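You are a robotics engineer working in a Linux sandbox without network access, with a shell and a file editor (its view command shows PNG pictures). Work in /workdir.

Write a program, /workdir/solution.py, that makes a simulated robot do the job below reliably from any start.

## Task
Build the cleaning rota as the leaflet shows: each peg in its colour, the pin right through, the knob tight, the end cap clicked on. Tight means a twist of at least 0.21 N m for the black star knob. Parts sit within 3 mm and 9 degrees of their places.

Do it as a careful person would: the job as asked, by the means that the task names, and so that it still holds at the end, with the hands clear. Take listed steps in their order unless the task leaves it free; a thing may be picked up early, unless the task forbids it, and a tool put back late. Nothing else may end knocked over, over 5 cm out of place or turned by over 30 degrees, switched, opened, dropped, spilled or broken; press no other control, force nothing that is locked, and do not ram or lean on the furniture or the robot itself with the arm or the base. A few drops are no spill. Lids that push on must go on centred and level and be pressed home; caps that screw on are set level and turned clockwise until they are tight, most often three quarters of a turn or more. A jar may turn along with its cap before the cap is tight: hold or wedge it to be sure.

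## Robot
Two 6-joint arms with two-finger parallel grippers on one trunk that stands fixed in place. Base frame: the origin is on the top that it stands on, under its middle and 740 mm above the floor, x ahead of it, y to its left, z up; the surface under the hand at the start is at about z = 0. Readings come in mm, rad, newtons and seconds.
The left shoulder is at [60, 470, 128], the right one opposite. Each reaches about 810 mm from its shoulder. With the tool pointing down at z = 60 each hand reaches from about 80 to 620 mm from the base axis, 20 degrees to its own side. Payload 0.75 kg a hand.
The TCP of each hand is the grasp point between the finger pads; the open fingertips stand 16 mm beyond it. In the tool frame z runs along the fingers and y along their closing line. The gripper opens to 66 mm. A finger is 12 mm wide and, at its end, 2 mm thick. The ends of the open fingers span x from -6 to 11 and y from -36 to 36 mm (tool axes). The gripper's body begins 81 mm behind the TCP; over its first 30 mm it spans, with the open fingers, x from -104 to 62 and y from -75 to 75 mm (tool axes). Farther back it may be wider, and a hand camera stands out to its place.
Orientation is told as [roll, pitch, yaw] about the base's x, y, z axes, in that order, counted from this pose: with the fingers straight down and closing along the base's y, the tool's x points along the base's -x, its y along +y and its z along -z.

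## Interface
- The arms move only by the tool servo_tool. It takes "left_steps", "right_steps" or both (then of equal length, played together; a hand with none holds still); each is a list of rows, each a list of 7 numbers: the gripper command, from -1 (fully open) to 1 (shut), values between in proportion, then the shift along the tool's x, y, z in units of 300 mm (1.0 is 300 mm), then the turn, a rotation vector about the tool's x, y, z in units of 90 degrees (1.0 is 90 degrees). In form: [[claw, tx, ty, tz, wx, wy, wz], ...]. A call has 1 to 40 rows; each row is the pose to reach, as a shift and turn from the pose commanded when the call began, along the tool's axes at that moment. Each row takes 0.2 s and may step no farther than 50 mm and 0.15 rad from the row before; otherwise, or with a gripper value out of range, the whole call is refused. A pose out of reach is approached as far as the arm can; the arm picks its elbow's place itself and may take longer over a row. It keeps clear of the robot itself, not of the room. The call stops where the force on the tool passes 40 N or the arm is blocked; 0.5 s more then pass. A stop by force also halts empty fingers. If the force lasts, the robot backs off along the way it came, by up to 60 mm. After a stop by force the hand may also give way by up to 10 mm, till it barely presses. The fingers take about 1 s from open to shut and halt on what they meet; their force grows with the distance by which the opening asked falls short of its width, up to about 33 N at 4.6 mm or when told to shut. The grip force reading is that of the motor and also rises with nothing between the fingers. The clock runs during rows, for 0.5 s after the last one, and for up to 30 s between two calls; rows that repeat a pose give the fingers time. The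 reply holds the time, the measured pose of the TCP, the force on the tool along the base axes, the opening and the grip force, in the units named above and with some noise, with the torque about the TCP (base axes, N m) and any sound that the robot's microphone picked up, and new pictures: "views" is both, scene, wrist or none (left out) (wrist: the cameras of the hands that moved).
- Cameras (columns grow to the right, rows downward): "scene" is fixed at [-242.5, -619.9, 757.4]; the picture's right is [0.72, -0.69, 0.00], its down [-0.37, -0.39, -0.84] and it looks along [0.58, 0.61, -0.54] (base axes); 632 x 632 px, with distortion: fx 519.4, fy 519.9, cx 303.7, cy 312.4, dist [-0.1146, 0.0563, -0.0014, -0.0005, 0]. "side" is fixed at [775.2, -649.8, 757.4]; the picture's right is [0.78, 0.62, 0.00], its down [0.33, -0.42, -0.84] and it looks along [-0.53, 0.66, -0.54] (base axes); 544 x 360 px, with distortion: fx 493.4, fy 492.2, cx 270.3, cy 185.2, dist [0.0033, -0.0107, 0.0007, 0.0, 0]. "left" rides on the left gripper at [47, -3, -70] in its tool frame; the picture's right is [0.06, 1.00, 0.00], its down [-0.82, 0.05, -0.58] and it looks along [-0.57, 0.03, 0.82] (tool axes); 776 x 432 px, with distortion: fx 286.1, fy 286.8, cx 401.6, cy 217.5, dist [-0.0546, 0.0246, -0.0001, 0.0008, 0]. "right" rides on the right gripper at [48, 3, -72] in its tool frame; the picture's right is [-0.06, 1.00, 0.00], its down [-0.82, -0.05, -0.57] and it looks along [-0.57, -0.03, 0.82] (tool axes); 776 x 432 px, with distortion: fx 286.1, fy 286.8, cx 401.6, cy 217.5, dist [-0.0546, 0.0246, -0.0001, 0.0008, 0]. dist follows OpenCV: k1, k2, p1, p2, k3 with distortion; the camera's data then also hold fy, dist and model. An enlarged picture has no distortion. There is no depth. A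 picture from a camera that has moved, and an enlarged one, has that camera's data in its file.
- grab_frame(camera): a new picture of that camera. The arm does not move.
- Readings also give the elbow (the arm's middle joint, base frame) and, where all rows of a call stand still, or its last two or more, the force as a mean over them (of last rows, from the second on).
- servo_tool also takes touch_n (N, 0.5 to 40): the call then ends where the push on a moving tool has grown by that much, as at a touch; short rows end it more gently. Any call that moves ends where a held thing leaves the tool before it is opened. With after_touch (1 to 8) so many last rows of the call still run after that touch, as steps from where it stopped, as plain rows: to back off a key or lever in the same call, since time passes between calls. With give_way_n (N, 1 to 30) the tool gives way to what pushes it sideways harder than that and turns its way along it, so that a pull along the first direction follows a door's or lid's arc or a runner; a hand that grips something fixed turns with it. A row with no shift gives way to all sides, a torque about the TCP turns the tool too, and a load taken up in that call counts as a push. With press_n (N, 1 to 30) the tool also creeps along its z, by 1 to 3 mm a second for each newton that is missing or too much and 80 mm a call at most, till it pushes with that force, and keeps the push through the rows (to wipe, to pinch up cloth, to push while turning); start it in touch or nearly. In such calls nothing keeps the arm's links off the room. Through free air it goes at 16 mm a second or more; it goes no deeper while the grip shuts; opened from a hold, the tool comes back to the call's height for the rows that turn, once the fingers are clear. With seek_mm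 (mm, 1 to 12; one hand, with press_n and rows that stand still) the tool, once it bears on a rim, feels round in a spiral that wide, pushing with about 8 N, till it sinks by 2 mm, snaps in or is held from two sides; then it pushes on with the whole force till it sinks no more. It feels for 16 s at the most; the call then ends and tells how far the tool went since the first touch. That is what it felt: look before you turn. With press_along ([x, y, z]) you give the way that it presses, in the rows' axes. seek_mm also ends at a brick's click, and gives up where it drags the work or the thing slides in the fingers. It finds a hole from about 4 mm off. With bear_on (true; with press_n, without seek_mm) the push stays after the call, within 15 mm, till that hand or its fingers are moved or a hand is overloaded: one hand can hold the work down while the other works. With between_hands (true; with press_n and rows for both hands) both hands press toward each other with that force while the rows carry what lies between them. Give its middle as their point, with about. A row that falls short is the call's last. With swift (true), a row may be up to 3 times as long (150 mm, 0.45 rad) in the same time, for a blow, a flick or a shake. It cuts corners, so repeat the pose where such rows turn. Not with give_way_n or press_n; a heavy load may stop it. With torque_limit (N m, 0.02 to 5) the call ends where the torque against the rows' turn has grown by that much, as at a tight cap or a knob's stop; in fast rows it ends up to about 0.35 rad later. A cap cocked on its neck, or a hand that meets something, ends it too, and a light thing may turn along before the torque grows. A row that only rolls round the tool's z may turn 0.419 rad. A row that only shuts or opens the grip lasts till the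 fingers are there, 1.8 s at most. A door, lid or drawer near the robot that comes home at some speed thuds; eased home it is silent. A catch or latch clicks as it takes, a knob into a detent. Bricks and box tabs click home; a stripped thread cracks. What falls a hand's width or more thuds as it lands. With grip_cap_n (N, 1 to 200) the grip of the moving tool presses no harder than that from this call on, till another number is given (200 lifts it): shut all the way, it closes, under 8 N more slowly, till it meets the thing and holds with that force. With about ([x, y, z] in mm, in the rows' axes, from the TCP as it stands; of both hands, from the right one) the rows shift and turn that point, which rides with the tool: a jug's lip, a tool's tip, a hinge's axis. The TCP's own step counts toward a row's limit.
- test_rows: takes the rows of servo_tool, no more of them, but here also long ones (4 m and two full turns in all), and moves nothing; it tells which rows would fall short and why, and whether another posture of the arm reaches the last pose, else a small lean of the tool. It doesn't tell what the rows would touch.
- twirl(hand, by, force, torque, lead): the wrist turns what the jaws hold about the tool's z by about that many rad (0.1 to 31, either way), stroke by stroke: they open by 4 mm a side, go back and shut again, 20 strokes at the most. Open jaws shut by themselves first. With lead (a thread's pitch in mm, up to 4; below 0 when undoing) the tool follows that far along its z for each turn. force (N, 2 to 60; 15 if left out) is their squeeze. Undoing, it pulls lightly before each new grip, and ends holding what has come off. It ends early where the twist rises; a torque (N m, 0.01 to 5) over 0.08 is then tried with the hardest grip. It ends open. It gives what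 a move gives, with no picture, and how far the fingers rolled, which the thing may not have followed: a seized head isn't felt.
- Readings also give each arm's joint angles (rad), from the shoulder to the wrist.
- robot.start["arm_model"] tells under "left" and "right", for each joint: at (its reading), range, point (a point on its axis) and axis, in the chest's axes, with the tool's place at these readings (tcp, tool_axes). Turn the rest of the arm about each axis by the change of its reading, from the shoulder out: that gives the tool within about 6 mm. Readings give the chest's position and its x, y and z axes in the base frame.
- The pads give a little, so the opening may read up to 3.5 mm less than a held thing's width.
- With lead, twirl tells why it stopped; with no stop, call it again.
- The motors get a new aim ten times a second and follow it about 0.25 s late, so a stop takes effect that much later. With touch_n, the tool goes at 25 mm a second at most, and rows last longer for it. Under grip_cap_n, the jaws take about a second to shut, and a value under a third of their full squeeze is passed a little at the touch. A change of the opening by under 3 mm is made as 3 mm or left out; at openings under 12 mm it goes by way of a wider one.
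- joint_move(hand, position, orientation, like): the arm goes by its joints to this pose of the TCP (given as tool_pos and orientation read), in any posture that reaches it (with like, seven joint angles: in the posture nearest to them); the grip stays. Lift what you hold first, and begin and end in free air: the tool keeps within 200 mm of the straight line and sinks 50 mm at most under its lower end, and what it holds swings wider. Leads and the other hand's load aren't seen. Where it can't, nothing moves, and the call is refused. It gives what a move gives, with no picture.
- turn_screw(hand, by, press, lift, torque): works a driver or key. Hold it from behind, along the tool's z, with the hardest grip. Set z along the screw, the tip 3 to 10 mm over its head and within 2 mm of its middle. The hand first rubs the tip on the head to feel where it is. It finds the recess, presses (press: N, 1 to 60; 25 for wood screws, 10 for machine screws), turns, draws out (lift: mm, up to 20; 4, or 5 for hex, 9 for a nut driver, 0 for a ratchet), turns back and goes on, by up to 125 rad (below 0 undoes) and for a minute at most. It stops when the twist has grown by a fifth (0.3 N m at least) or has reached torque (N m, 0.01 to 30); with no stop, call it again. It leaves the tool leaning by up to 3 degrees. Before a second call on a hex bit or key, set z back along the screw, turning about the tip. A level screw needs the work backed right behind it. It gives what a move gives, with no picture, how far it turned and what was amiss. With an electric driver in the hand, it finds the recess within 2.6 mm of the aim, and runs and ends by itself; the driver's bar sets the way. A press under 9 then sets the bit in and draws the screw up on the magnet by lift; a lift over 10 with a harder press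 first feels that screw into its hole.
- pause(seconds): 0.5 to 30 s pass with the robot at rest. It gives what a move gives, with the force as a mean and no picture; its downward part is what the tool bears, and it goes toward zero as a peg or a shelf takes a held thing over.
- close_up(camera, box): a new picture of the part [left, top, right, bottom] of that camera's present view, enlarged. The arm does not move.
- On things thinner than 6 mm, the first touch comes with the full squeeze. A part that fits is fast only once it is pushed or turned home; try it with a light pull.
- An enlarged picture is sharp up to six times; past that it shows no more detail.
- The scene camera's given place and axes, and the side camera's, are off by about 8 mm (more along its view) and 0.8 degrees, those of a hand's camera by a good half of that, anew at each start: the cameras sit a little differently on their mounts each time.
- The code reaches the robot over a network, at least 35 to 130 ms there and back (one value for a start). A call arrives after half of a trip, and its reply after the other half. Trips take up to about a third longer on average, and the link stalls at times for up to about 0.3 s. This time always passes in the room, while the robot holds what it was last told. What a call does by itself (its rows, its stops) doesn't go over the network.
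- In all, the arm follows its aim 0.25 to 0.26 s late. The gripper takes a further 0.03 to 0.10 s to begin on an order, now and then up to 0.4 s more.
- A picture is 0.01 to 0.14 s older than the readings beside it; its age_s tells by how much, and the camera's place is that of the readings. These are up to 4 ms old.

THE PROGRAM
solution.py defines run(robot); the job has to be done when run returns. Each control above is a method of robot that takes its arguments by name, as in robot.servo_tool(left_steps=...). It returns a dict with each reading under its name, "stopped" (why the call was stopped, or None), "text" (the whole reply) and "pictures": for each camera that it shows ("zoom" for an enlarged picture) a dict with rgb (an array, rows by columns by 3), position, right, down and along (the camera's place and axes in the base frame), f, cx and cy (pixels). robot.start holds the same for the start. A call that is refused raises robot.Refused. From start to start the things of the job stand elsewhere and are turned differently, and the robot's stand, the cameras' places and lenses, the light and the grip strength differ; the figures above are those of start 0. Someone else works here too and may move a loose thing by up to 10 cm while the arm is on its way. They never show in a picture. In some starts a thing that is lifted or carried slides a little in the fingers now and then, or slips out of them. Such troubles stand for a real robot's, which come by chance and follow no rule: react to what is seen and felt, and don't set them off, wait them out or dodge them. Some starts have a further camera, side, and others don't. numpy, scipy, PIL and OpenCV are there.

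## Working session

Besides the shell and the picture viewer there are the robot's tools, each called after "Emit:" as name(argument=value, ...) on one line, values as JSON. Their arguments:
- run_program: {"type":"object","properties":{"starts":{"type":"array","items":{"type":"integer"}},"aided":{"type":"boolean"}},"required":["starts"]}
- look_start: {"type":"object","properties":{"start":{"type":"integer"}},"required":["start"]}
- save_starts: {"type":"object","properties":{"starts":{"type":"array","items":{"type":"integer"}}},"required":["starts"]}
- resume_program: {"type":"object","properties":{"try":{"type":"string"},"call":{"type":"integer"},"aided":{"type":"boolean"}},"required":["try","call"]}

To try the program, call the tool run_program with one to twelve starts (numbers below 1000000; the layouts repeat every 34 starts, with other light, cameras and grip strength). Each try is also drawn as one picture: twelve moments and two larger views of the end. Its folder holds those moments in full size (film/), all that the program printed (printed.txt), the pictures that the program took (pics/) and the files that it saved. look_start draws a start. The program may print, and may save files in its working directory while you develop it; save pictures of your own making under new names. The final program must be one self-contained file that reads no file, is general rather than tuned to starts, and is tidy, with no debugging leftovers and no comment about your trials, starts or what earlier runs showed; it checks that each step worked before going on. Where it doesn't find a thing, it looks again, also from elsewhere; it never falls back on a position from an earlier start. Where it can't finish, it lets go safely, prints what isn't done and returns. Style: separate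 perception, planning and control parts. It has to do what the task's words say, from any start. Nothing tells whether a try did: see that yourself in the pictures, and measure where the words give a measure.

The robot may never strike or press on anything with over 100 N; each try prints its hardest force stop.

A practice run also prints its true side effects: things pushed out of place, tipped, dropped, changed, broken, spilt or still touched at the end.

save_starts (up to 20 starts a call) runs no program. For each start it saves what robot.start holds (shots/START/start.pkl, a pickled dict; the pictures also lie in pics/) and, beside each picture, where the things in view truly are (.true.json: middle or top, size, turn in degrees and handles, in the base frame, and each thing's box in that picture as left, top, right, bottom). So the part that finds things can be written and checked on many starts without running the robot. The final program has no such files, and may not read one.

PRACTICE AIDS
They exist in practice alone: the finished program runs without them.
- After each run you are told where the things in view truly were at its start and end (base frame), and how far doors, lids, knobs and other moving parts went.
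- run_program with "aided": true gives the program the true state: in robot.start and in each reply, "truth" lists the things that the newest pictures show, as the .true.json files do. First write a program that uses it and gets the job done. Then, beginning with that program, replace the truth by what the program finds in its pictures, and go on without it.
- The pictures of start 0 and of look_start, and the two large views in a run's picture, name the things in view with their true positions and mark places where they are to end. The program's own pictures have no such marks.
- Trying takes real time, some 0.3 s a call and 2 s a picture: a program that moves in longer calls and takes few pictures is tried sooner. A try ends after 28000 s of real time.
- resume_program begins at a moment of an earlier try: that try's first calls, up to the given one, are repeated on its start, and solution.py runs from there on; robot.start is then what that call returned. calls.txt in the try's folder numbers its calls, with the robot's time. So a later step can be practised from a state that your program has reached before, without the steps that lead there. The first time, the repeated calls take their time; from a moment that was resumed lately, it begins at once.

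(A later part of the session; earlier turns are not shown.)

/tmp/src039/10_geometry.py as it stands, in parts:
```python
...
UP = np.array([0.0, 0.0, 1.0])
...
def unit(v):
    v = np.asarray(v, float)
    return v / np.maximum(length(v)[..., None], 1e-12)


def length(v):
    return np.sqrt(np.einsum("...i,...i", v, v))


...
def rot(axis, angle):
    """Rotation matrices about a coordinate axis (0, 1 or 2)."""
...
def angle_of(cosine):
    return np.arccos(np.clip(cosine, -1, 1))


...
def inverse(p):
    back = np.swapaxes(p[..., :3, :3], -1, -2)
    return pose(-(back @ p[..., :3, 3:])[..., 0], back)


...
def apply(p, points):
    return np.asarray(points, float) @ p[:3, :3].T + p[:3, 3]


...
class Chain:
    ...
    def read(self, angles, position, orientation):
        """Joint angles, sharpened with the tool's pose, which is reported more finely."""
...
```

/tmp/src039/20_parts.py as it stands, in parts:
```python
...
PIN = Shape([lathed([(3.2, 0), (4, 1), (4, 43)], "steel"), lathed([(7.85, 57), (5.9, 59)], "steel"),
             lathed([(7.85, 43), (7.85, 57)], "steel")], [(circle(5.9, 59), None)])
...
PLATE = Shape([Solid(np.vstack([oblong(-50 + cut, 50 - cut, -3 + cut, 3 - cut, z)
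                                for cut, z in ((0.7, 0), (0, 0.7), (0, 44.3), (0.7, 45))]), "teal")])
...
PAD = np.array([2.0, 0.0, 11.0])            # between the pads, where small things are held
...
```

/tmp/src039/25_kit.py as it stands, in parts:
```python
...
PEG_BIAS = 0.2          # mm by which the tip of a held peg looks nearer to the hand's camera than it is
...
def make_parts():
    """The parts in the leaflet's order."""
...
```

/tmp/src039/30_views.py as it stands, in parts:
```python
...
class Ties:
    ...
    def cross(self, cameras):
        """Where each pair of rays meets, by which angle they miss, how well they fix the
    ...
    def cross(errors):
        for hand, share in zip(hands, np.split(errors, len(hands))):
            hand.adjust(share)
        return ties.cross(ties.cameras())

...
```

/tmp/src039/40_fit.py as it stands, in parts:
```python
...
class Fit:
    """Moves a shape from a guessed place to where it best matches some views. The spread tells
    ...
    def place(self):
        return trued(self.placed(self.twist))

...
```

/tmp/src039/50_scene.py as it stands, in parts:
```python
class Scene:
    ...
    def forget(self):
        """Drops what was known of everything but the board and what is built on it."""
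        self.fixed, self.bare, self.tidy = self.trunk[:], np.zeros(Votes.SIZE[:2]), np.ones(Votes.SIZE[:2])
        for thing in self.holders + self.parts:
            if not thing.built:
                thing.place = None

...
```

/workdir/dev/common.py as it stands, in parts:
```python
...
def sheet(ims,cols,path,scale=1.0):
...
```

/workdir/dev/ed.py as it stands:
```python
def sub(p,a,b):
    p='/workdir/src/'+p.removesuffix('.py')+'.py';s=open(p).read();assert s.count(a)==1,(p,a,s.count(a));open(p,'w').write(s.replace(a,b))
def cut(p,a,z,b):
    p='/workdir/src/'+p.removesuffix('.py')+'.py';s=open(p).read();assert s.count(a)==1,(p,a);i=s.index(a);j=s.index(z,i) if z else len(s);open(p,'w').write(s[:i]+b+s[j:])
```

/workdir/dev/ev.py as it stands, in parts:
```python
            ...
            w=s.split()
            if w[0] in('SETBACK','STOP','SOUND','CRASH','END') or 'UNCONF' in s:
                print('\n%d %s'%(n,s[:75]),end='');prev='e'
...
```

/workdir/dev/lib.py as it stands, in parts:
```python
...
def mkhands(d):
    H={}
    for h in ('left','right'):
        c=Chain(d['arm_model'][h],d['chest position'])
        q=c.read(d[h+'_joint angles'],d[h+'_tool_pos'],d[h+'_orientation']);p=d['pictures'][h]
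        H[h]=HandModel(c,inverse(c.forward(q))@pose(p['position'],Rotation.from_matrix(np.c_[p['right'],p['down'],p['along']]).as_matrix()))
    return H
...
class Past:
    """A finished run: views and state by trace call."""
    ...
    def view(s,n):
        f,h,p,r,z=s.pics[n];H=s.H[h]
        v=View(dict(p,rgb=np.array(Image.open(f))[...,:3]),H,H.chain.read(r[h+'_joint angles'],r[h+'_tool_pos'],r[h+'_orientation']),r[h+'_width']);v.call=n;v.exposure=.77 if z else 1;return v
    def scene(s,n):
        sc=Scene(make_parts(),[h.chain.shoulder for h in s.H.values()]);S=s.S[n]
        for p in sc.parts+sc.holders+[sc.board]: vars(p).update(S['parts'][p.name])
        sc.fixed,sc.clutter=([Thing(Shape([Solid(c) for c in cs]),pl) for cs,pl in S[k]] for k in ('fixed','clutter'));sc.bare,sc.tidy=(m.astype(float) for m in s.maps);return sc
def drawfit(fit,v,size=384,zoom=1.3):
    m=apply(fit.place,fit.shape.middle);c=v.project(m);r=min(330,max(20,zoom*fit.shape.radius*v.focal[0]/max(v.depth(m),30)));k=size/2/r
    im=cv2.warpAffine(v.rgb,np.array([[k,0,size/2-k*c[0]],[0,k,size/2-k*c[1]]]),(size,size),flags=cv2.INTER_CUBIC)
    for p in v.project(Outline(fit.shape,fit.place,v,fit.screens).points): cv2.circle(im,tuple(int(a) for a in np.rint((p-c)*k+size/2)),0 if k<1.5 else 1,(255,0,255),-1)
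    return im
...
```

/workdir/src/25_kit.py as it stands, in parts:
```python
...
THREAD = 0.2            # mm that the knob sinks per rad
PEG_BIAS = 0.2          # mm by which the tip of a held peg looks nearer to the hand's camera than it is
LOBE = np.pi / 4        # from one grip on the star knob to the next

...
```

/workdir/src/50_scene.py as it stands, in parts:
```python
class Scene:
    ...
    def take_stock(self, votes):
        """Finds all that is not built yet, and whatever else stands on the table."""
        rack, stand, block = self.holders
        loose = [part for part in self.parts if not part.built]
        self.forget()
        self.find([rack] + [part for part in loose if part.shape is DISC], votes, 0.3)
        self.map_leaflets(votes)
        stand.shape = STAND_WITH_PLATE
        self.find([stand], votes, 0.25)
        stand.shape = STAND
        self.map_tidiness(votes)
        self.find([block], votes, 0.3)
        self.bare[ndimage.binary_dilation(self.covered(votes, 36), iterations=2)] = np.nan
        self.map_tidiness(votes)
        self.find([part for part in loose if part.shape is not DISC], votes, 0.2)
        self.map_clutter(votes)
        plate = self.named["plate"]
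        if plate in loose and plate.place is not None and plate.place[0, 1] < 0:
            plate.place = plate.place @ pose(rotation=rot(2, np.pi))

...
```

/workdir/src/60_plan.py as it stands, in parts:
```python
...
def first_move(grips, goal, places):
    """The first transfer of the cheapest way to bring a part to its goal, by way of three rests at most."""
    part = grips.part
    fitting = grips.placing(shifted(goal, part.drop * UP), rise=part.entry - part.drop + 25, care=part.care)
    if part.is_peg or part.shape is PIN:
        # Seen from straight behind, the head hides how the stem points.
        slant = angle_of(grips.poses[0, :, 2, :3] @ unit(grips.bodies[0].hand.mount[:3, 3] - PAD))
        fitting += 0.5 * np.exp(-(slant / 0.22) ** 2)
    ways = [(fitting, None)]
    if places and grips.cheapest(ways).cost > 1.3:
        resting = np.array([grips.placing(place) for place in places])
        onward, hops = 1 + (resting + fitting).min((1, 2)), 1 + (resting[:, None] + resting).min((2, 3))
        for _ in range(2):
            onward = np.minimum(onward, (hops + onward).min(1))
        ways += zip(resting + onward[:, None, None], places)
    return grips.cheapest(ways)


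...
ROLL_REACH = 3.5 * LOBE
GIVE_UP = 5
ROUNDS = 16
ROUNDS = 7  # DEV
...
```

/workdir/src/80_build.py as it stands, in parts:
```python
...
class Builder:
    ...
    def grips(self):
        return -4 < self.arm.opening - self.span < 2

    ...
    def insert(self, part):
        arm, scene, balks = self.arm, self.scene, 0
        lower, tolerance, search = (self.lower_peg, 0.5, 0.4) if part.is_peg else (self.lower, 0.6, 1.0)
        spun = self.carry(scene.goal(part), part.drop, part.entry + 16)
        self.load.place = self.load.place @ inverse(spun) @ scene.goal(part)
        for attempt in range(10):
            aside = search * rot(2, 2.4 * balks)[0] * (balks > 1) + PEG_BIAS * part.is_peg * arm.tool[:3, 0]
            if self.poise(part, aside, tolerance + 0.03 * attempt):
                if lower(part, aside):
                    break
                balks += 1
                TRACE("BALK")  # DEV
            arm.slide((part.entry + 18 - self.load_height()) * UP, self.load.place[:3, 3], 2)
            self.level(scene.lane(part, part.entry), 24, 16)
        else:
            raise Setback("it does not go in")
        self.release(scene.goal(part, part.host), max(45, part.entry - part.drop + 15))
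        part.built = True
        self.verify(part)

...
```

View /workdir/runs/039_start26/film.png

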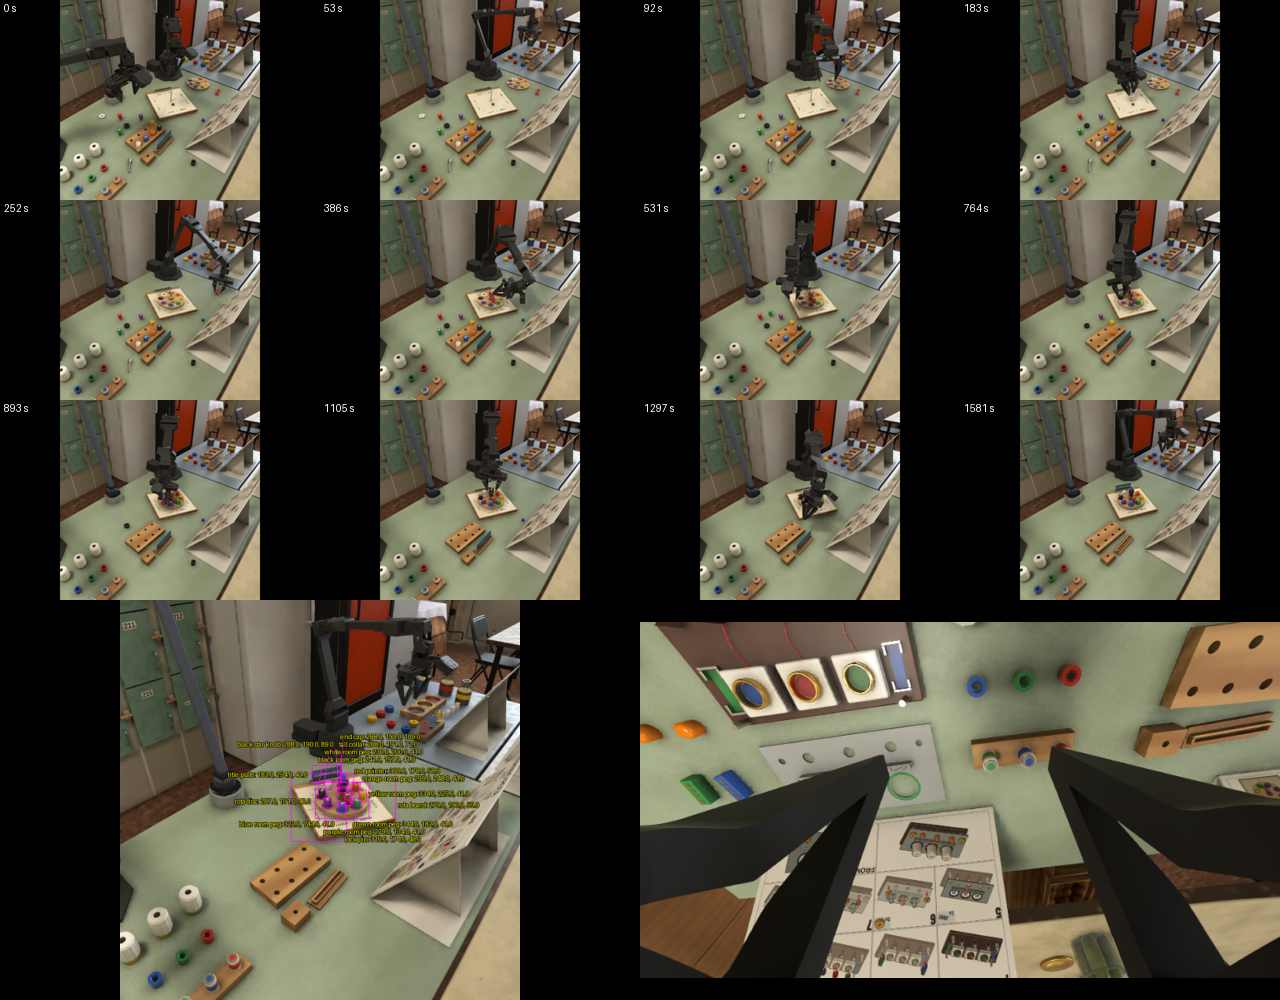

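```bash
cd /workdir/dev && python3 - <<'EOF'
s=open('ev.py').read()
s=s.replace("            if w[0] in('SETBACK'","            if w[0]=='BALK': print(' B%d'%n,end='')\n            elif 'torque grew' in s or s.endswith('snap'): print(' T' if w[0]=='STOP' else ' snap',end='')\n            elif w[0] in('SETBACK'")
open('ev.py','w').write(s)
EOF
python3 ev.py 039_start{26,28,30} | cut -c1-520; awk '$1>=860' ../runs/039_start26/trace.txt | grep -v "track .* peg" | cut -c1-130 | tail -50
```

```text
== 039_start26
50 spacer L-15 | 88 disc L0 | 123 pointer L0 | 158 pin R-87> | 180 pin L53 B207 | 229 white R0> | 249 white L0 | 290 green R0> | 310 green L0 | 351 red L0 | 393 blue R0> | 413 blue L0 | 452 black L-15 | 502 yellow L0 | 541 orange L-15 | 579 purple L0 | 640 collar R37> | 662 collar L0 | 693 knob L-15 T T T | 814 cap L0 snap | 858 plate L37
896 SETBACK plate not everything has stayed in its place 
957 plate L-0
996 END cpu 134 mem 400
== 039_start28
50 spacer L0 | 85 disc L0 B114 | 153 pointer L0 | 191 pin R53 | 224 white R0> | 245 white L0 | 284 green L-15 | 324 red R53> | 345 red L0 | 410 blue R0> | 430 blue L0 | 469 black L-15 | 521 yellow L0 | 584 orange R0> | 604 orange L0 | 643 purple L-15 | 702 collar L0 | 732 knob L-15 B753 B778 B791 B804 B817 B830 B856
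   913 [l z98 w27] board(1) -3 2 0 -1 0; disc(1) -3 2 0 -1 0 T T T
968 cap L0 snap | 1021 plate R-15> | 1041 plate L0 B1075
1103 END cpu 130 mem 410
== 039_start30
52 spacer R0> | 72 spacer L0 | 108 disc L0 | 145 pointer L0 | 179 pin R-87> | 198 pin L53 | 231 white R0> | 251 white L0 | 292 green R0> | 312 green L0 | 365 red R0> | 385 red L0 | 438 blue R0> | 458 blue L0 | 534 black L-15 | 572 yellow L-15 | 635 orange R0> | 655 orange L0 | 694 purple L-15 | 742 collar L-15 | 772 knob L0 T T T | 892 cap L0 snap | 936 plate R-15> | 958 plate L0
994 END cpu 129 mem 378
887   track plate  #364 s0.60 v0.60 [-0.2 -0.4 0.1 0.3 -1.0 0]
896   track board  #365 s0.76 v1.11 [0.3 -0.3 -0.5 0 0 0]
896   track spacer  #366 s0.00 v0.00 [0.0 0 0 0 0 0]
896   track disc  #367 s0.81 v1.69 [0.1 -0.1 -0.1 0 0 0]
896   track pointer  #368 s0.82 v1.26 [0.6 -0.6 -1.2 -8.8 -0.1 -0.2]
896   track pin  #369 s0.67 v1.54 [0.1 -0.1 1.1 0.3 0.2 -0.3]
896   track collar  #378 s0.00 v0.00 [0.0 0 0 0 0 0]
896   track knob  #379 s0.59 v2.09 [0 -0.2 0.6 0.4 0 0]
896   track cap  #380 s0.75 v2.21 [0.2 0.2 -0.8 -0.1 0.8 -0.8]
896   track plate  #381 s0.91 v0.72 [-3.2 -0.1 4.1 -0.8 5.7 -1.0]
896 SETBACK plate not everything has stayed in its place 
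949 SURVEY 24
957   track board  #382 s0.76 v1.15 [0.2 -0.2 0.2 0 -0.1 0]
957   track spacer  #383 s0.00 v0.00 [0.0 0 0 0 0 0]
957   track disc  #384 s0.81 v1.68 [0.0 0 0 0 0 0]
957   track pointer  #385 s0.85 v1.18 [0.1 -0.1 -0.3 -0.2 -0.2 0]
957   track pin  #386 s0.70 v1.52 [0.2 0.1 -0.1 0.1 -0.1 -0.3]
957   track collar  #395 s0.00 v0.00 [0.0 0 0 0 0 0]
957   track knob  #396 s0.58 v2.11 [-0.1 0 -0.2 -0.2 0.8 0]
957   track cap  #397 s0.75 v2.20 [0.0 0 -0.1 -0.2 0.9 -0.2]
957 found pla 0.61
957 PLATE left -0.0 0.3  t1500 cpu129
961   track plate  #398 s0.47 v0.97 [-0.1 -1.2 0 0 0 0.5]
966   shut 4.9 [-0.5 0.3 0.1] [-0.3 0.5 -0.3]
968   held #399 s0.57 v0.63 [-0.1 -0.3 -0.2 0.4 0.4 0.1] or #400 s0.71 v0.63 [-5.5 0.3 6.6 -0.2 -3.0 0.6]
971   held #401 s0.57 v0.63 [-0.4 -0.1 -0.4 0.4 0.7 -0.2] or #402 s0.59 v0.64 [-0.3 -0.2 -2.8 -0.2 3.8 -0.4]
971   track board  #403 s0.78 v0.15 [-0.1 0.2 0.5 0 0 0]
972   down 22.0 0.12 0.04 -0.60 4.5
973   down 19.0 -0.31 -0.00 0.78 4.3
974   down 16.0 -0.07 -0.46 1.01 3.8
976   held #404 s0.66 v0.62 [-0.4 0.1 -0.1 -0.6 0.3 0] or #405 s0.66 v0.63 [-0.4 0.1 -0.3 -0.7 0.4 0]
976    zoom #406 s0.69 v0.82 [-0.1 0.1 -0.1 -0.4 0.1 0]
976   track board  #407 s0.76 v0.13 [0 0.1 0.1 0 0 0]
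977   down 13.5 0.93 -0.17 0.24 4.3
978   down 11.8 0.42 0.13 0.04 5.0
979   down 9.0 0.29 -0.50 0.22 2.1
980   down 7.0 -0.06 -0.22 0.01 3.7
981   down 4.5 -0.42 -0.04 -0.42 5.9
982   down 1.0 -0.35 0.27 0.22 7.5
985   track plate  #408 s0.55 v0.90 [-0.4 -0.3 -1.0 0.4 0.4 0.1]
994   track board  #409 s0.76 v1.13 [0.1 -0.4 -0.6 0 0.1 0]
994   track spacer  #410 s0.00 v0.00 [0.0 0 0 0 0 0]
994   track disc  #411 s0.80 v1.71 [-0.1 0.1 0 0.1 0 0]
994   track pointer  #412 s0.84 v1.15 [0.0 0 -0.9 -1.1 -0.4 -0.1]
994   track pin  #413 s0.67 v1.54 [0.2 0.1 -0.1 0.1 -0.2 -0.2]
994   track collar  #422 s0.00 v0.00 [0.0 0 0 0 0 0]
994   track knob  #423 s0.57 v2.16 [-0.2 0.1 0.4 -0.1 0.3 0]
994   track cap  #424 s0.75 v2.21 [-0.3 0.1 0.4 -0.3 -0.1 -0.1]
994   track plate  #425 s0.86 v0.66 [0.9 0.7 -0.4 -1.2 -0.9 -0.4]
996 END cpu 134 mem 400
```

```bash
cd /workdir/dev && awk '$1>=732 && $1<=885' ../runs/039_start28/trace.txt | grep -v "down 40\|down 37\|track board" | cut -c1-125 | sed 's/ or #.*//' | head -110; awk '$1>=100 && $1<=150' ../runs/039_start28/trace.txt | cut -c1-125 | sed 's/ or #.*//' | head -40
```

```text
732   track collar FAR #352 s0.71 v0.54 [-1.0 1.4 -0.9 4.0 2.4 0.4]
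732   hole black peg #353 s0.52 v1.00
732 KNOB left -15.0 0.4  t1047 cpu107
734   track knob  #354 s0.60 v1.00 [-0.3 0.3 0.1 0 0 0]
739   shut 26.7 [-1.1 -0.1 -0.8] [0 -0.5 0.6]
741   held #355 s0.76 v0.61 [-0.7 -0.4 -0.3 0 1.1 0]
743   held #357 s0.69 v0.61 [0.1 -0.1 -0.2 0.1 0 0]
746   down 34 0.17 -0.01 -0.27 5.1
748   held #360 s0.68 v0.61 [0.1 0 -0.2 0 -0.2 0]
748    zoom #362 s0.65 v1.33 [0.2 -0.1 -0.3 0 -0.1 0]
749   down 31.5 -0.43 -0.55 0.04 5.0
750   down 29.8 0.30 -0.30 -0.92 4.4
751   down 27 -0.29 0.00 -1.46 8.1
752   down 25 -0.69 -0.55 -2.87 14.1
753   more 27.6 17.1
753 BALK
756   held #364 s0.64 v0.61 [-0.1 0 0.1 0 0.3 0]
759   down 34 0.13 0.35 -0.22 3.7
761   held #367 s0.67 v0.61 [0.1 0 -0.1 -0.1 0 0]
761    zoom #369 s0.65 v1.33 [0.0 0 -0.1 0 -0.2 0]
762   down 31.5 -0.30 -0.99 -0.04 3.0
763   down 29.8 -1.07 -0.31 -0.92 4.7
764   down 28.9 -1.30 -0.19 -0.57 4.8
765   down 28.3 -1.30 -0.27 -0.94 4.8
768   held #371 s0.69 v0.61 [0 0 0.1 0.1 0.3 -0.1]
771   down 34 0.49 0.41 1.76 2.5
773   held #374 s0.65 v0.61 [-0.1 0 0.1 -0.1 -0.4 0]
773    zoom #376 s0.63 v1.33 [0.1 -0.1 -0.1 0 0 0]
774   down 31.5 -0.41 0.23 0.60 3.8
775   down 29.8 -0.34 -0.47 0.57 4.8
776   down 27 -0.20 -0.51 -1.01 5.8
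777   down 25 -0.43 -0.60 -2.94 10.8
778   more 27.8 16.2
778 BALK
781   held #378 s0.66 v0.61 [-0.1 0 0.1 0.1 0.3 -0.1]
784   down 34 -0.67 0.27 -0.37 3.5
786   held #381 s0.66 v0.61 [0 0 0 0 -0.2 0]
786    zoom #383 s0.65 v1.33 [0.1 0 -0.1 -0.1 0 0]
787   down 31.5 -0.34 0.21 -0.41 4.0
788   down 29.8 0.31 -0.20 -0.27 5.4
789   down 27 -0.16 0.11 -0.64 6.7
790   down 25 -0.27 -0.07 -2.46 12.6
791   more 27.4 17.2
791 BALK
794   held #385 s0.68 v0.61 [0.0 0 0 0.1 0.4 -0.1]
797   down 34 -0.20 -0.05 0.10 4.3
799   held #388 s0.65 v0.61 [-0.1 0 0.1 0 -0.1 0]
799    zoom #390 s0.64 v1.33 [0.1 -0.1 -0.1 0 -0.2 0]
800   down 31.5 0.73 -0.94 1.68 0.1
801   down 29.8 0.02 -0.45 1.05 4.4
802   down 27 -0.69 0.60 -1.65 8.3
803   down 25 -1.18 1.32 -3.61 13.0
804   more 28.6 17.0
804 BALK
807   held #392 s0.69 v0.61 [0 0 0.1 0.1 0.3 -0.1]
810   down 34 -0.22 0.10 -0.55 3.9
812   held #395 s0.67 v0.61 [0 0 0 -0.1 -0.1 0]
812    zoom #397 s0.66 v1.33 [0 0 0 0 -0.1 0]
813   down 31.5 -0.55 -0.89 0.19 4.1
814   down 29.8 0.17 -0.54 -0.31 4.3
815   down 27 -0.25 -0.21 -1.43 10.2
816   down 25 -0.37 -0.40 -3.28 15.0
817   more 27.5 14.7
817 BALK
820   held #399 s0.67 v0.61 [0 0 0.1 0 0.3 0]
823   down 34 0.75 -0.05 1.89 3.6
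825   held #402 s0.65 v0.61 [0.0 0 -0.1 -0.1 -0.5 0]
825    zoom #404 s0.61 v1.33 [0.1 -0.1 -0.2 0 -0.1 0]
826   down 31.5 0.57 -0.54 0.42 0.3
827   down 29.8 0.27 -0.17 0.17 4.2
828   down 27 -0.05 -0.18 -1.09 8.3
829   down 25 0.00 -0.12 -2.95 14.1
830   more 27.7 18.2
830 BALK
833   held #406 s0.69 v0.61 [0.0 0 0.1 0 0.5 0]
836   down 34 -0.37 -0.49 0.05 4.7
838   held #409 s0.66 v0.61 [-0.1 0 0 0 -0.1 0]
838    zoom #411 s0.65 v1.33 [0.0 0 0 0 0 0]
839   down 31.5 -1.19 -0.49 0.04 3.9
840   down 29.8 -0.60 -0.91 0.74 3.3
841   down 28.9 -0.44 -1.06 0.15 4.2
842   down 28.3 -0.24 -0.99 -0.11 6.2
845   held #413 s0.66 v0.61 [0 0 0.1 0 0.3 0]
848   down 34 -0.60 0.02 -0.54 5.3
850   held #416 s0.67 v0.61 [0.0 0 0 0 -0.1 0]
850    zoom #418 s0.64 v1.33 [0.1 0 -0.1 -0.1 -0.3 0.1]
851   down 31.5 0.47 -0.30 -0.38 4.3
852   down 29.8 0.09 0.00 0.07 3.9
853   down 27 -0.91 0.76 -2.08 9.1
854   more 29.0 13.3
855   down 25 -1.78 1.98 -3.99 13.1
856   more 28.9 16.4
856 BALK
859   held #420 s0.67 v0.61 [0 0 0.1 0.1 0.7 -0.1]
862   down 34 -0.35 -0.51 0.57 4.6
864   held #423 s0.69 v0.61 [-0.1 0 0 0 -0.1 0]
864    zoom #425 s0.68 v1.33 [0 0 0 0 -0.2 0.1]
865   down 31.5 -0.27 0.11 0.10 4.0
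866   down 29.8 -0.27 -0.49 0.04 4.8
867   down 27 -0.11 -0.10 -0.67 4.6
868   down 25 -0.81 -0.52 -0.81 4.0
869   down 22.5 -0.60 -0.29 -0.10 4.6
870   down 17.7 -0.70 -0.23 0.95 5.1
871   down 12.8 -0.38 -0.21 -0.01 5.0
872   down 8.0 -0.21 -0.50 -0.43 7.7
875   track knob  #427 s0.52 v0.81 [-0.1 0 7.5 -0.3 -0.2 0]
883   twist 5.5 False 5.5 0.06 26.5 [0.1 -0.3 3.8] [2.7 -4.9 4.2] knob 301 151 96 y-109 t0 board 311 151 55 y-89 t0
100   down 93 0.12 -0.06 -0.80 2.4
101   down 90 -0.25 0.10 -0.75 3.0
102   held #18 s0.78 v0.60 [0.0 0 0 0 0 0]
102   track board  #20 s0.00 v0.00 [0.0 0 0 0 0 0]
103   down 87.5 0.10 -0.29 0.83 2.8
104   down 85.8 0.27 -0.39 0.44 3.4
105   down 83 -0.35 0.18 0.51 3.7
106   down 81 -0.22 -0.18 0.61 3.6
107   down 78.5 0.30 -0.09 -0.30 2.8
108   down 72.0 0.89 -0.31 0.93 2.6
109   down 65.6 0.62 -0.24 -0.70 3.1
110   down 59.1 0.13 0.18 0.76 3.1
111   down 52.7 0.13 0.23 -0.65 2.9
112   down 46.2 -0.06 0.03 0.18 4.5
113   down 39.8 -0.17 0.20 -2.73 13.0
114   more 42.5 17.5
114 BALK
118   held #21 s0.78 v0.60 [0 0 0 0.1 0 0]
118   track board  #23 s0.00 v0.00 [0.0 0 0 0 0 0]
119   down 96 -0.16 -1.18 -0.15 3.6
120   down 93 -0.85 -0.40 2.48 2.5
121   down 90 0.86 0.38 0.08 3.0
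122   held #24 s0.78 v0.60 [0.0 0 0 0 0 0]
122   track board  #26 s0.00 v0.00 [0.0 0 0 0 0 0]
123   down 87.5 0.80 0.94 -0.07 3.0
124   down 85.8 0.72 0.07 0.54 3.9
125   down 84.9 0.32 0.61 0.29 2.2
126   down 84.3 0.32 0.61 -0.15 2.6
129   held #27 s0.78 v0.60 [0.0 0 0 0 0 0]
129   track board  #29 s0.00 v0.00 [0.0 0 0 0 0 0]
130   down 96 0.75 -0.79 1.98 2.2
131   down 93 0.07 -0.06 -0.45 2.1
132   down 90 -0.19 0.89 -0.48 3.2
133   held #30 s0.78 v0.60 [0.0 0 0 0 0 0]
133   track board  #32 s0.00 v0.00 [0.0 0 0 0 0 0]
134   down 87.5 0.06 0.16 -0.80 3.1
135   down 85.8 -0.55 -0.07 -0.67 2.5
136   down 83 -0.55 -0.46 -0.09 3.5
137   down 81 -0.43 -0.49 -0.37 3.1
138   down 78.5 -0.32 -0.72 0.22 3.1
```

```bash
cd /workdir/dev && cat > t111.py <<'EOF'
from lib import *
# true minus believed offset of held knob/collar/cap from the post, tool axes
NM={'knob':'black star knob','collar':'tall collar','cap':'end cap','spacer':'flat spacer'}
out={k:[] for k in NM}
for d in sorted(sum((glob.glob('/workdir/runs/%s/state.pkl'%p) for p in sys.argv[1:]),[])):
    run=d.split('/')[-2];P=Past(run);E={k:[] for k in NM};att={k:0 for k in NM}
    for t in P.T:
        if t[1]!='down': continue
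        n=int(t[0]);S=P.S.get(n) or P.S[n-1]
        if not S['load'] or S['load'][0] not in NM: continue
        nm=S['load'][0];part=[p for p in make_parts() if p.name==nm][0];h=float(t[2])
        if h==part.entry-1: att[nm]+=1
        if h>part.entry+4 or h<part.entry-2: continue
        T={x['name']:x for x in P.L[n][2].get('truth',[])};side=('left','right')[S['arm']];H=P.H[side];r=P.L[n][2]
        if NM[nm] not in T or 'rota board' not in T: continue
        tool=H.tool(H.chain.read(r[side+'_joint angles'],r[side+'_tool_pos'],r[side+'_orientation']));B=T['rota board']
        true=np.array(T[NM[nm]]['centre'])-(np.array(B['centre'])+rot(2,np.radians(B['yaw']))@[0,-10,-55])
        bel=apply(tool@S['load'][1],part.shape.middle)-S['parts']['board']['place'][:3,3];x=unit(tool[:3,0]*[1,1,0])
        E[nm].append(np.r_[np.array([x,np.cross(UP,x),UP])@(true-bel),np.degrees(np.arctan2(S['load'][1][0,2],-S['load'][1][2,2])),T[NM[nm]]['tilt']])
    for k in NM:
        if E[k]: out[k].append((run[1:3]+'_'+run[9:],att[k],np.mean(E[k],0)))
for k in NM:
    if out[k]:
        A=np.array([o[2] for o in out[k]]);print(k,len(A),A.mean(0),A.std(0),'attempts',[o[1] for o in out[k]])
for o in out['knob']: print(*o)
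EOF
timeout 500 python3 t111.py '031*' '033*' '037*' '038*' '039*'
```

```text
knob 23 [-0.2  -0.2   0.02  0.23  1.62] [ 1.22  0.32  1.51 13.19  4.11] attempts [1, 1, 1, 1, 1, 1, 1, 1, 4, 1, 1, 1, 1, 1, 1, 1, 1, 1, 1, 1, 1, 8, 1]
collar 23 [-0.17 -0.29  0.31 10.92  2.1 ] [ 0.49  0.47  1.31 17.21  3.63] attempts [1, 1, 1, 1, 1, 1, 1, 1, 1, 1, 1, 1, 1, 1, 1, 1, 1, 1, 1, 1, 1, 1, 1]
spacer 34 [-0.2  -0.1  -0.14  0.41  0.71] [ 0.37  0.39  0.31 11.61  0.62] attempts [1, 1, 1, 1, 1, 1, 1, 1, 1, 1, 1, 1, 1, 1, 1, 1, 1, 1, 1, 1, 1, 1, 1, 1, 1, 1, 1, 1, 1, 1, 1, 1, 1, 1]
31_1 1 [ 0.27 -0.47  0.16  0.22  0.71]
31_17 1 [-0.04 -0.42 -0.26 -0.42  0.33]
31_2 1 [-0.99  0.54  0.01 29.04  1.  ]
31_27 1 [ 0.1  -0.07 -0.19 -1.39  1.  ]
31_4 1 [-0.73 -0.08 -0.56 -0.36  0.  ]
33_3 1 [-0.83 -0.02 -0.36 -1.05  1.  ]
33_5 1 [ 0.24 -0.14  0.02 -1.12  1.  ]
33_7 1 [ 0.05 -0.02  0.35 28.76  0.  ]
33_8 4 [ 4.73  0.02  6.84 -9.79 20.75]
37_14 1 [-0.19 -0.1  -0.32 -1.55  1.  ]
37_15 1 [ 0.6  -0.4   0.45 16.43  2.  ]
37_6 1 [-0.25 -0.68 -0.04 28.68  0.67]
37_9 1 [ -1.39   0.07  -0.75 -15.43   1.  ]
38_20 1 [-0.06 -0.55 -0.63 -2.07  1.  ]
38_22 1 [ -1.46   0.06  -1.23 -14.86   0.  ]
38_29 1 [ -0.14   0.15  -0.44 -14.39   0.  ]
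39_21 1 [-0.22 -0.89 -0.15 -0.84  1.  ]
39_23 1 [-0.45 -0.49  0.01 -0.75  1.  ]
39_24 1 [-0.53  0.2  -0.08 -1.58  1.  ]
39_25 1 [ 0.03 -0.3  -0.07 -1.57  1.  ]
39_26 1 [ -0.85  -0.32  -0.81 -14.95   0.  ]
39_28 8 [ -2.08  -0.5   -1.08 -15.44   0.75]
39_30 1 [-0.4  -0.26 -0.44 -0.33  1.  ]
```

```bash
cd /workdir/dev && cat > t112.py <<'EOF'
from lib import *
ims=[]
for a in sys.argv[1:]:
    run,*ns=a.split(':');P=Past(run)
    for n in map(int,ns):
        v=P.view(n);S=P.S[n+1] if P.S[n+1]['load'] else P.S[n]
        part=[p for p in make_parts() if p.name==(S['load'][0] if S['load'] else 'knob')][0]
        pl=v.tool@S['load'][1] if S['load'] else P.S[n+1]['parts']['knob']['place']
        f=Fit(part.shape,pl,[v],[0]*6);ims.append(drawfit(f,v,420,1.35))
sheet(ims,3,'/tmp/a.png')
EOF
grep -n "KNOB" -A12 ../runs/039_start30/trace.txt | cut -c1-100; python3 t112.py 039_start28:734:747:748 039_start30:774:787:788
```

```text
591:772 KNOB left 0.0 0.2  t1162 cpu116
592-774   track knob  #369 s0.62 v1.00 [-0.6 0 0 0 0 0]
593-779   shut 28.6 [0.3 0.7 0.6] [0.6 0.4 -0.6]
594-781   held #370 s0.66 v0.68 [0.3 -0.1 0 0.1 0.5 0] or #371 s0.66 v0.67 [0.5 -0.1 -0.1 0 1.0 0]
595-783   held #372 s0.66 v0.67 [0.1 0.1 -0.1 0.1 0.2 0] or #373 s0.64 v0.68 [0.0 0 0 0.1 0.1 0]
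596-783   track board  #374 s0.82 v0.31 [0.0 0.1 -0.2 0 0.1 0]
597-784   down 40 -0.77 -0.68 0.44 3.4
598-785   down 37 -0.25 0.24 -1.17 3.9
599-786   down 34 0.65 -0.37 -0.53 4.4
600-788   held #375 s0.61 v0.67 [0 0 -0.1 0.1 0.1 0] or #376 s0.61 v0.67 [0.1 0 -0.2 0.1 0.4 0]
601-788    zoom #377 s0.54 v1.45 [0.0 0 -0.2 0.2 -0.1 0]
602-788   track board  #378 s0.86 v0.31 [-0.1 -0.1 0.1 0 0.1 0.1]
603-789   down 31.5 0.32 0.18 -0.30 5.1
```

View /tmp/a.png

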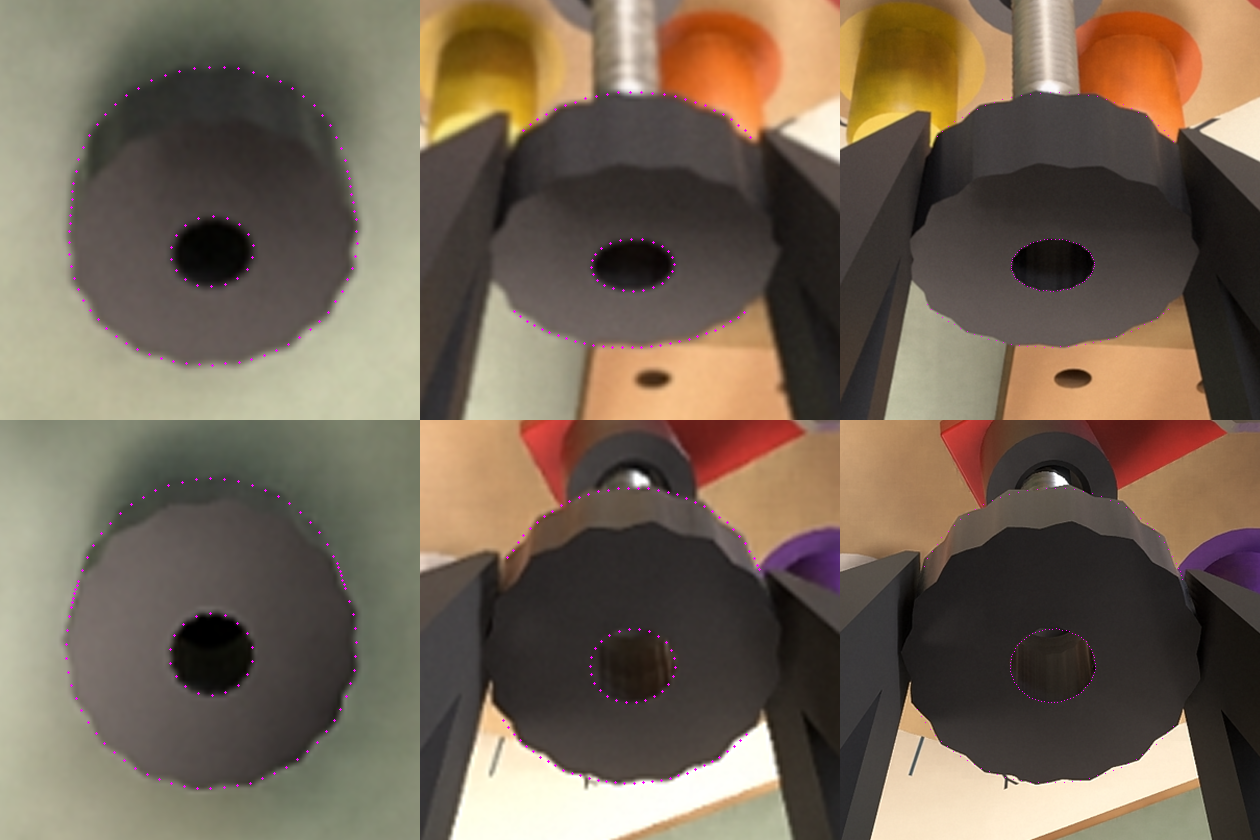

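```bash
cd /workdir/dev && cat > t113.py <<'EOF'
from lib import *
ims=[]
for run in sys.argv[1:]:
    P=Past(run);C=[]
    for n in sorted(P.pics):
        if P.pics[n][4] or n not in P.S: continue
        pl=P.S[max(n,52)]['parts']['plate']['place']
        if pl is None: continue
        f,h,p,r,z=P.pics[n];e=apply(inverse(pl),p['position'])-[0,0,30];d=unit(apply(pl,[0,0,30])-p['position'])
        if d@p['along']>.6 and d@p['down']<-.05: C.append((abs(e[1])/length(e)**3,np.sign(e[1]),n,pl))
    for sg in (1,-1):
        for c in sorted([c for c in C if c[1]==sg and (c[2]<957 or '26' not in run)],key=lambda c:-c[0])[:4:3]:
            v=P.view(c[2]);im=drawfit(Fit(PLATE,c[3],[v],[0]*6),v,320,1.2);cv2.putText(im,'%s %d side %d'%(run[9:],c[2],sg),(5,15),0,.5,(255,255,0));ims.append(im)
sheet(ims,4,'/tmp/a.png')
EOF
python3 t113.py 039_start26 039_start30; grep -n "plate\|PLATE" ../runs/039_start26/trace.txt | head -5; awk '$1>=858 && $1<=887' ../runs/039_start26/trace.txt | cut -c1-150; awk '$1>=1041' ../runs/039_start28/trace.txt | grep "down\|more\|BALK\|plate\|SLID"| cut -c1-100
```

```text
597:858 PLATE left 37.0 1.1  t1292 cpu112
598:861   track plate  #354 s0.64 v0.59 [-0.1 -0.7 0 0 0 0]
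615:887   track plate  #364 s0.60 v0.60 [-0.2 -0.4 0.1 0.3 -1.0 0]
632:896   track plate  #381 s0.91 v0.72 [-3.2 -0.1 4.1 -0.8 5.7 -1.0]
633:896 SETBACK plate not everything has stayed in its place 
858   track cap  #352 s0.79 v0.74 [-0.2 -0.2 0.2 0.4 -1.4 0]
858   hole orange peg #353 s0.52 v1.00
858 PLATE left 37.0 1.1  t1292 cpu112
861   track plate  #354 s0.64 v0.59 [-0.1 -0.7 0 0 0 0]
867   shut 4.9 [1.5 0.3 -0.2] [0.9 0.4 -0.9]
869   held #355 s0.65 v0.72 [-0.1 -0.1 0.1 -0.5 0.9 -0.1] or #356 s0.69 v0.72 [-1.9 -0.1 -0.9 -0.4 2.2 -0.2]
873   held #357 s0.58 v0.72 [-0.1 0 0.2 0.1 0.9 0.1] or #358 s0.63 v0.71 [-1.2 0 1.8 0.2 2.1 0.1]
873   track board  #359 s0.81 v0.21 [-0.5 0.3 0.1 0 0 0.1]
874   down 22.0 0.61 -0.14 -0.02 4.4
875   down 19.0 -0.33 0.18 -0.23 3.1
876   down 16.0 -0.25 -0.03 -0.33 4.5
878   held #360 s0.60 v0.68 [-0.1 0 0.1 -0.2 0.5 -0.2] or #361 s0.64 v0.72 [-1.5 0.1 0.8 -0.1 1.4 -0.1]
878    zoom #362 s0.60 v0.83 [0.0 0 0 0.1 0.1 0.1]
878   track board  #363 s0.82 v0.21 [-0.3 -0.2 -0.1 0 0 -0.1]
879   down 13.5 -0.49 0.19 0.04 3.6
880   down 11.8 -0.04 -0.32 -0.28 4.2
881   down 9.0 -0.11 0.51 -0.18 4.0
882   down 7.0 -0.31 0.36 -0.07 6.5
883   down 4.5 -0.52 0.21 -1.71 8.8
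884   down 1.0 -0.92 -0.13 -1.18 14.7
887   track plate  #364 s0.60 v0.60 [-0.2 -0.4 0.1 0.3 -1.0 0]
1044   track plate  #475 s0.82 v0.74 [-0.6 -0.4 0 0 0 0]
1054   down 22.0 0.74 -0.09 0.84 4.3
1055   down 19.0 0.50 0.57 -0.49 4.0
1056   down 16.0 -0.04 -0.57 -0.11 3.4
1059   down 13.5 -0.47 -0.37 -0.80 4.1
1060   down 11.8 -0.88 -0.14 -0.28 4.5
1061   down 10.9 -0.75 -0.26 -0.77 3.7
1062   down 10.3 -0.24 -0.65 0.10 3.0
1066   down 22.0 0.53 0.50 0.56 3.8
1067   down 19.0 0.02 -0.73 -0.56 4.1
1068   down 16.0 -0.52 -0.61 -0.39 4.9
1071   down 13.5 -0.40 0.09 -0.76 4.0
1072   down 11.8 0.06 -0.40 -0.30 4.2
1073   down 9.0 -0.59 0.44 -1.08 6.7
1074   down 7.0 -0.78 0.49 -3.01 11.8
1075   more 9.8 15.6
1075 BALK
1079   down 22.0 0.59 0.30 0.85 3.6
1080   down 19.0 -0.40 -1.45 0.09 2.3
1081   down 16.0 0.07 -0.03 -0.22 4.1
1084   down 13.5 -0.16 -0.05 -1.40 4.3
1085   down 11.8 -0.40 -0.02 -1.08 3.9
1086   down 9.0 -0.35 0.04 -0.68 4.5
1087   down 7.0 -0.45 0.48 -0.76 4.5
1088   down 4.5 0.28 -0.13 1.21 3.0
1089   down 1.0 -0.22 0.10 -0.29 2.9
1092   track plate  #499 s0.70 v0.49 [0.1 -0.2 -0.7 -0.2 0.3 -0.2]
1101   track plate  #516 s0.78 v0.71 [-0.4 0.1 0.8 -0.5 0.2 0.6]
```

View /tmp/a.png

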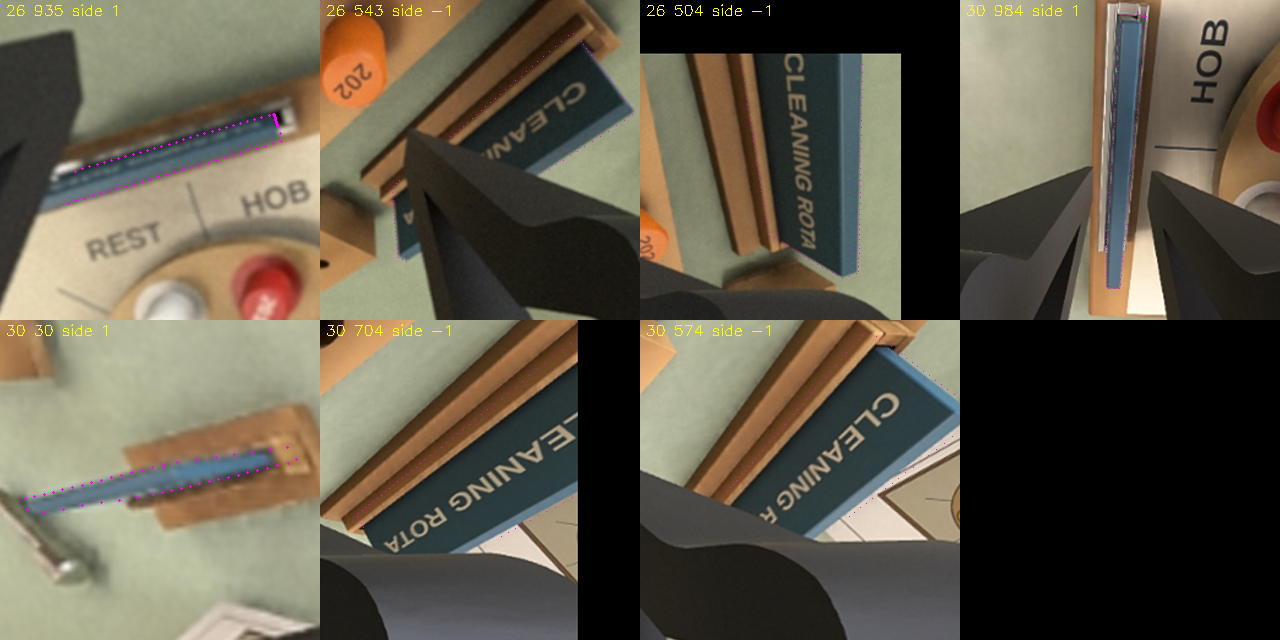

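```bash
cd /workdir/dev && cat > e_.py <<'EOF'
from ed import *
sub('80_build','''        lower, tolerance, search = (self.lower_peg, 0.5, 0.4) if part.is_peg else (self.lower, 0.6, 1.0)
''','''        lower, tolerance, pace = (self.lower_peg, 0.5, 0.3) if part.is_peg else (self.lower, 0.6, 1.0)
''')
sub('80_build','''        for attempt in range(10):
            aside = search * rot(2, 2.4 * balks)[0] * (balks > 1) + PEG_BIAS * part.is_peg * arm.tool[:3, 0]
''','''        for attempt in range(len(SEARCH)):
            aside = arm.tool[:3, :2] @ (PARALLAX + pace * SEARCH[balks]) * [1, 1, 0]
''')
sub('25_kit','''PEG_BIAS = 0.2          # mm by which the tip of a held peg looks nearer to the hand's camera than it is
''','')
sub('60_plan','''GIVE_UP = 5
''','''# Along the tool's x and y: by how much a load looks nearer to the camera than it is,
# and where to try in turn if it does not go in. The camera is least sure along x.
PARALLAX = np.array([0.2, 0])
SEARCH = np.array([(0, 0), (0.5, 0), (-0.7, 0), (1.5, 0), (0, 1), (0, -1), (-1.7, 0), (2.5, 0),
                   (1.3, 1), (1.3, -1), (-1.3, 1), (-1.3, -1), (0, 0), (0, 0)])
GIVE_UP = 5
''')
cut('60_plan','''    if part.is_peg or part.shape is PIN:
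        # Seen from''','''    ways = [(fitting, None)]''','''    # Seen much from the side, a part is hard to centre. Seen from straight behind, a head hides how its stem points.
    slant = angle_of(grips.poses[0, :, 2, :3] @ unit(grips.bodies[0].hand.mount[:3, 3] - PAD))
    fitting += 6 * (slant.clip(0.55, 0.9) - 0.55) ** 2
    if part.is_peg or part.shape is PIN:
        fitting += 0.5 * np.exp(-(slant / 0.22) ** 2)
''')
sub('50_scene','''        loose = [part for part in self.parts if not part.built]
        self.forget()
''','''        loose, plate = [part for part in self.parts if not part.built], self.named["plate"]
        # The title faces the robot at first; its outline alone does not tell its front from its back.
        back = [1, 0, 0] if plate.place is None else plate.place[:3, 1]
        self.forget()
''')
sub('50_scene','''        plate = self.named["plate"]
        if plate in loose and plate.place is not None and plate.place[0, 1] < 0:
''','''        if plate.place is not None and plate.place[:3, 1] @ back < 0:
''')
EOF
python3 e_.py; awk '$1>=397 && $1<=400' ../runs/039_start24/trace.txt; grep found ../runs/039_start24/trace.txt; python3 - <<'EOF'
from lib import *
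P=Past('039_start24')
for n in (397,461):
    p=P.scene(n).named['yellow peg'];print(p.middle,p.place[:3,2])
for n in (396,400,460): print([ (t['centre'],t['tilt']) for k in range(n-25,n+1) for t in P.L[k][2].get('truth',[]) if 'yellow' in t['name']][-1:])
EOF
```

```text
397   track disc  #168 s0.83 v0.36 [-0.2 0.3 0.1 -0.1 0 0]
397   track black peg  #169 s0.54 v0.59 [-0.4 0 -0.6 0.7 0.8 -0.1]
397 YELLOW PEG left -87.0 7.3 relay t591 cpu82
400   track yellow peg  #170 s0.30 v0.60 [6.8 2.0 0 0 0 0.7]
400 SETBACK yellow peg it is not where it was 
50 found spa 0.74 dis 0.85 poi 0.88 pin 0.52 red 0.78 ora 0.73 yel 0.27 gre 0.77 blu 1.09 pur 1.05 bla 0.79 whi 0.97 col 0.67 kno 0.75 cap 0.89 pla 1.00
460 found ora 0.68 yel 0.47 pur 1.08 col 0.65 kno 0.78 cap 0.90 pla 0.97
[310.84 195.72  10.51] [0.64 0.77 0.  ]
[312.58 205.99  19.16] [0. 0. 1.]
[([317.0, 205.0, 20.0], 0)]
[([317.0, 205.0, 20.0], 0)]
[([317.0, 205.0, 20.0], 0)]
```

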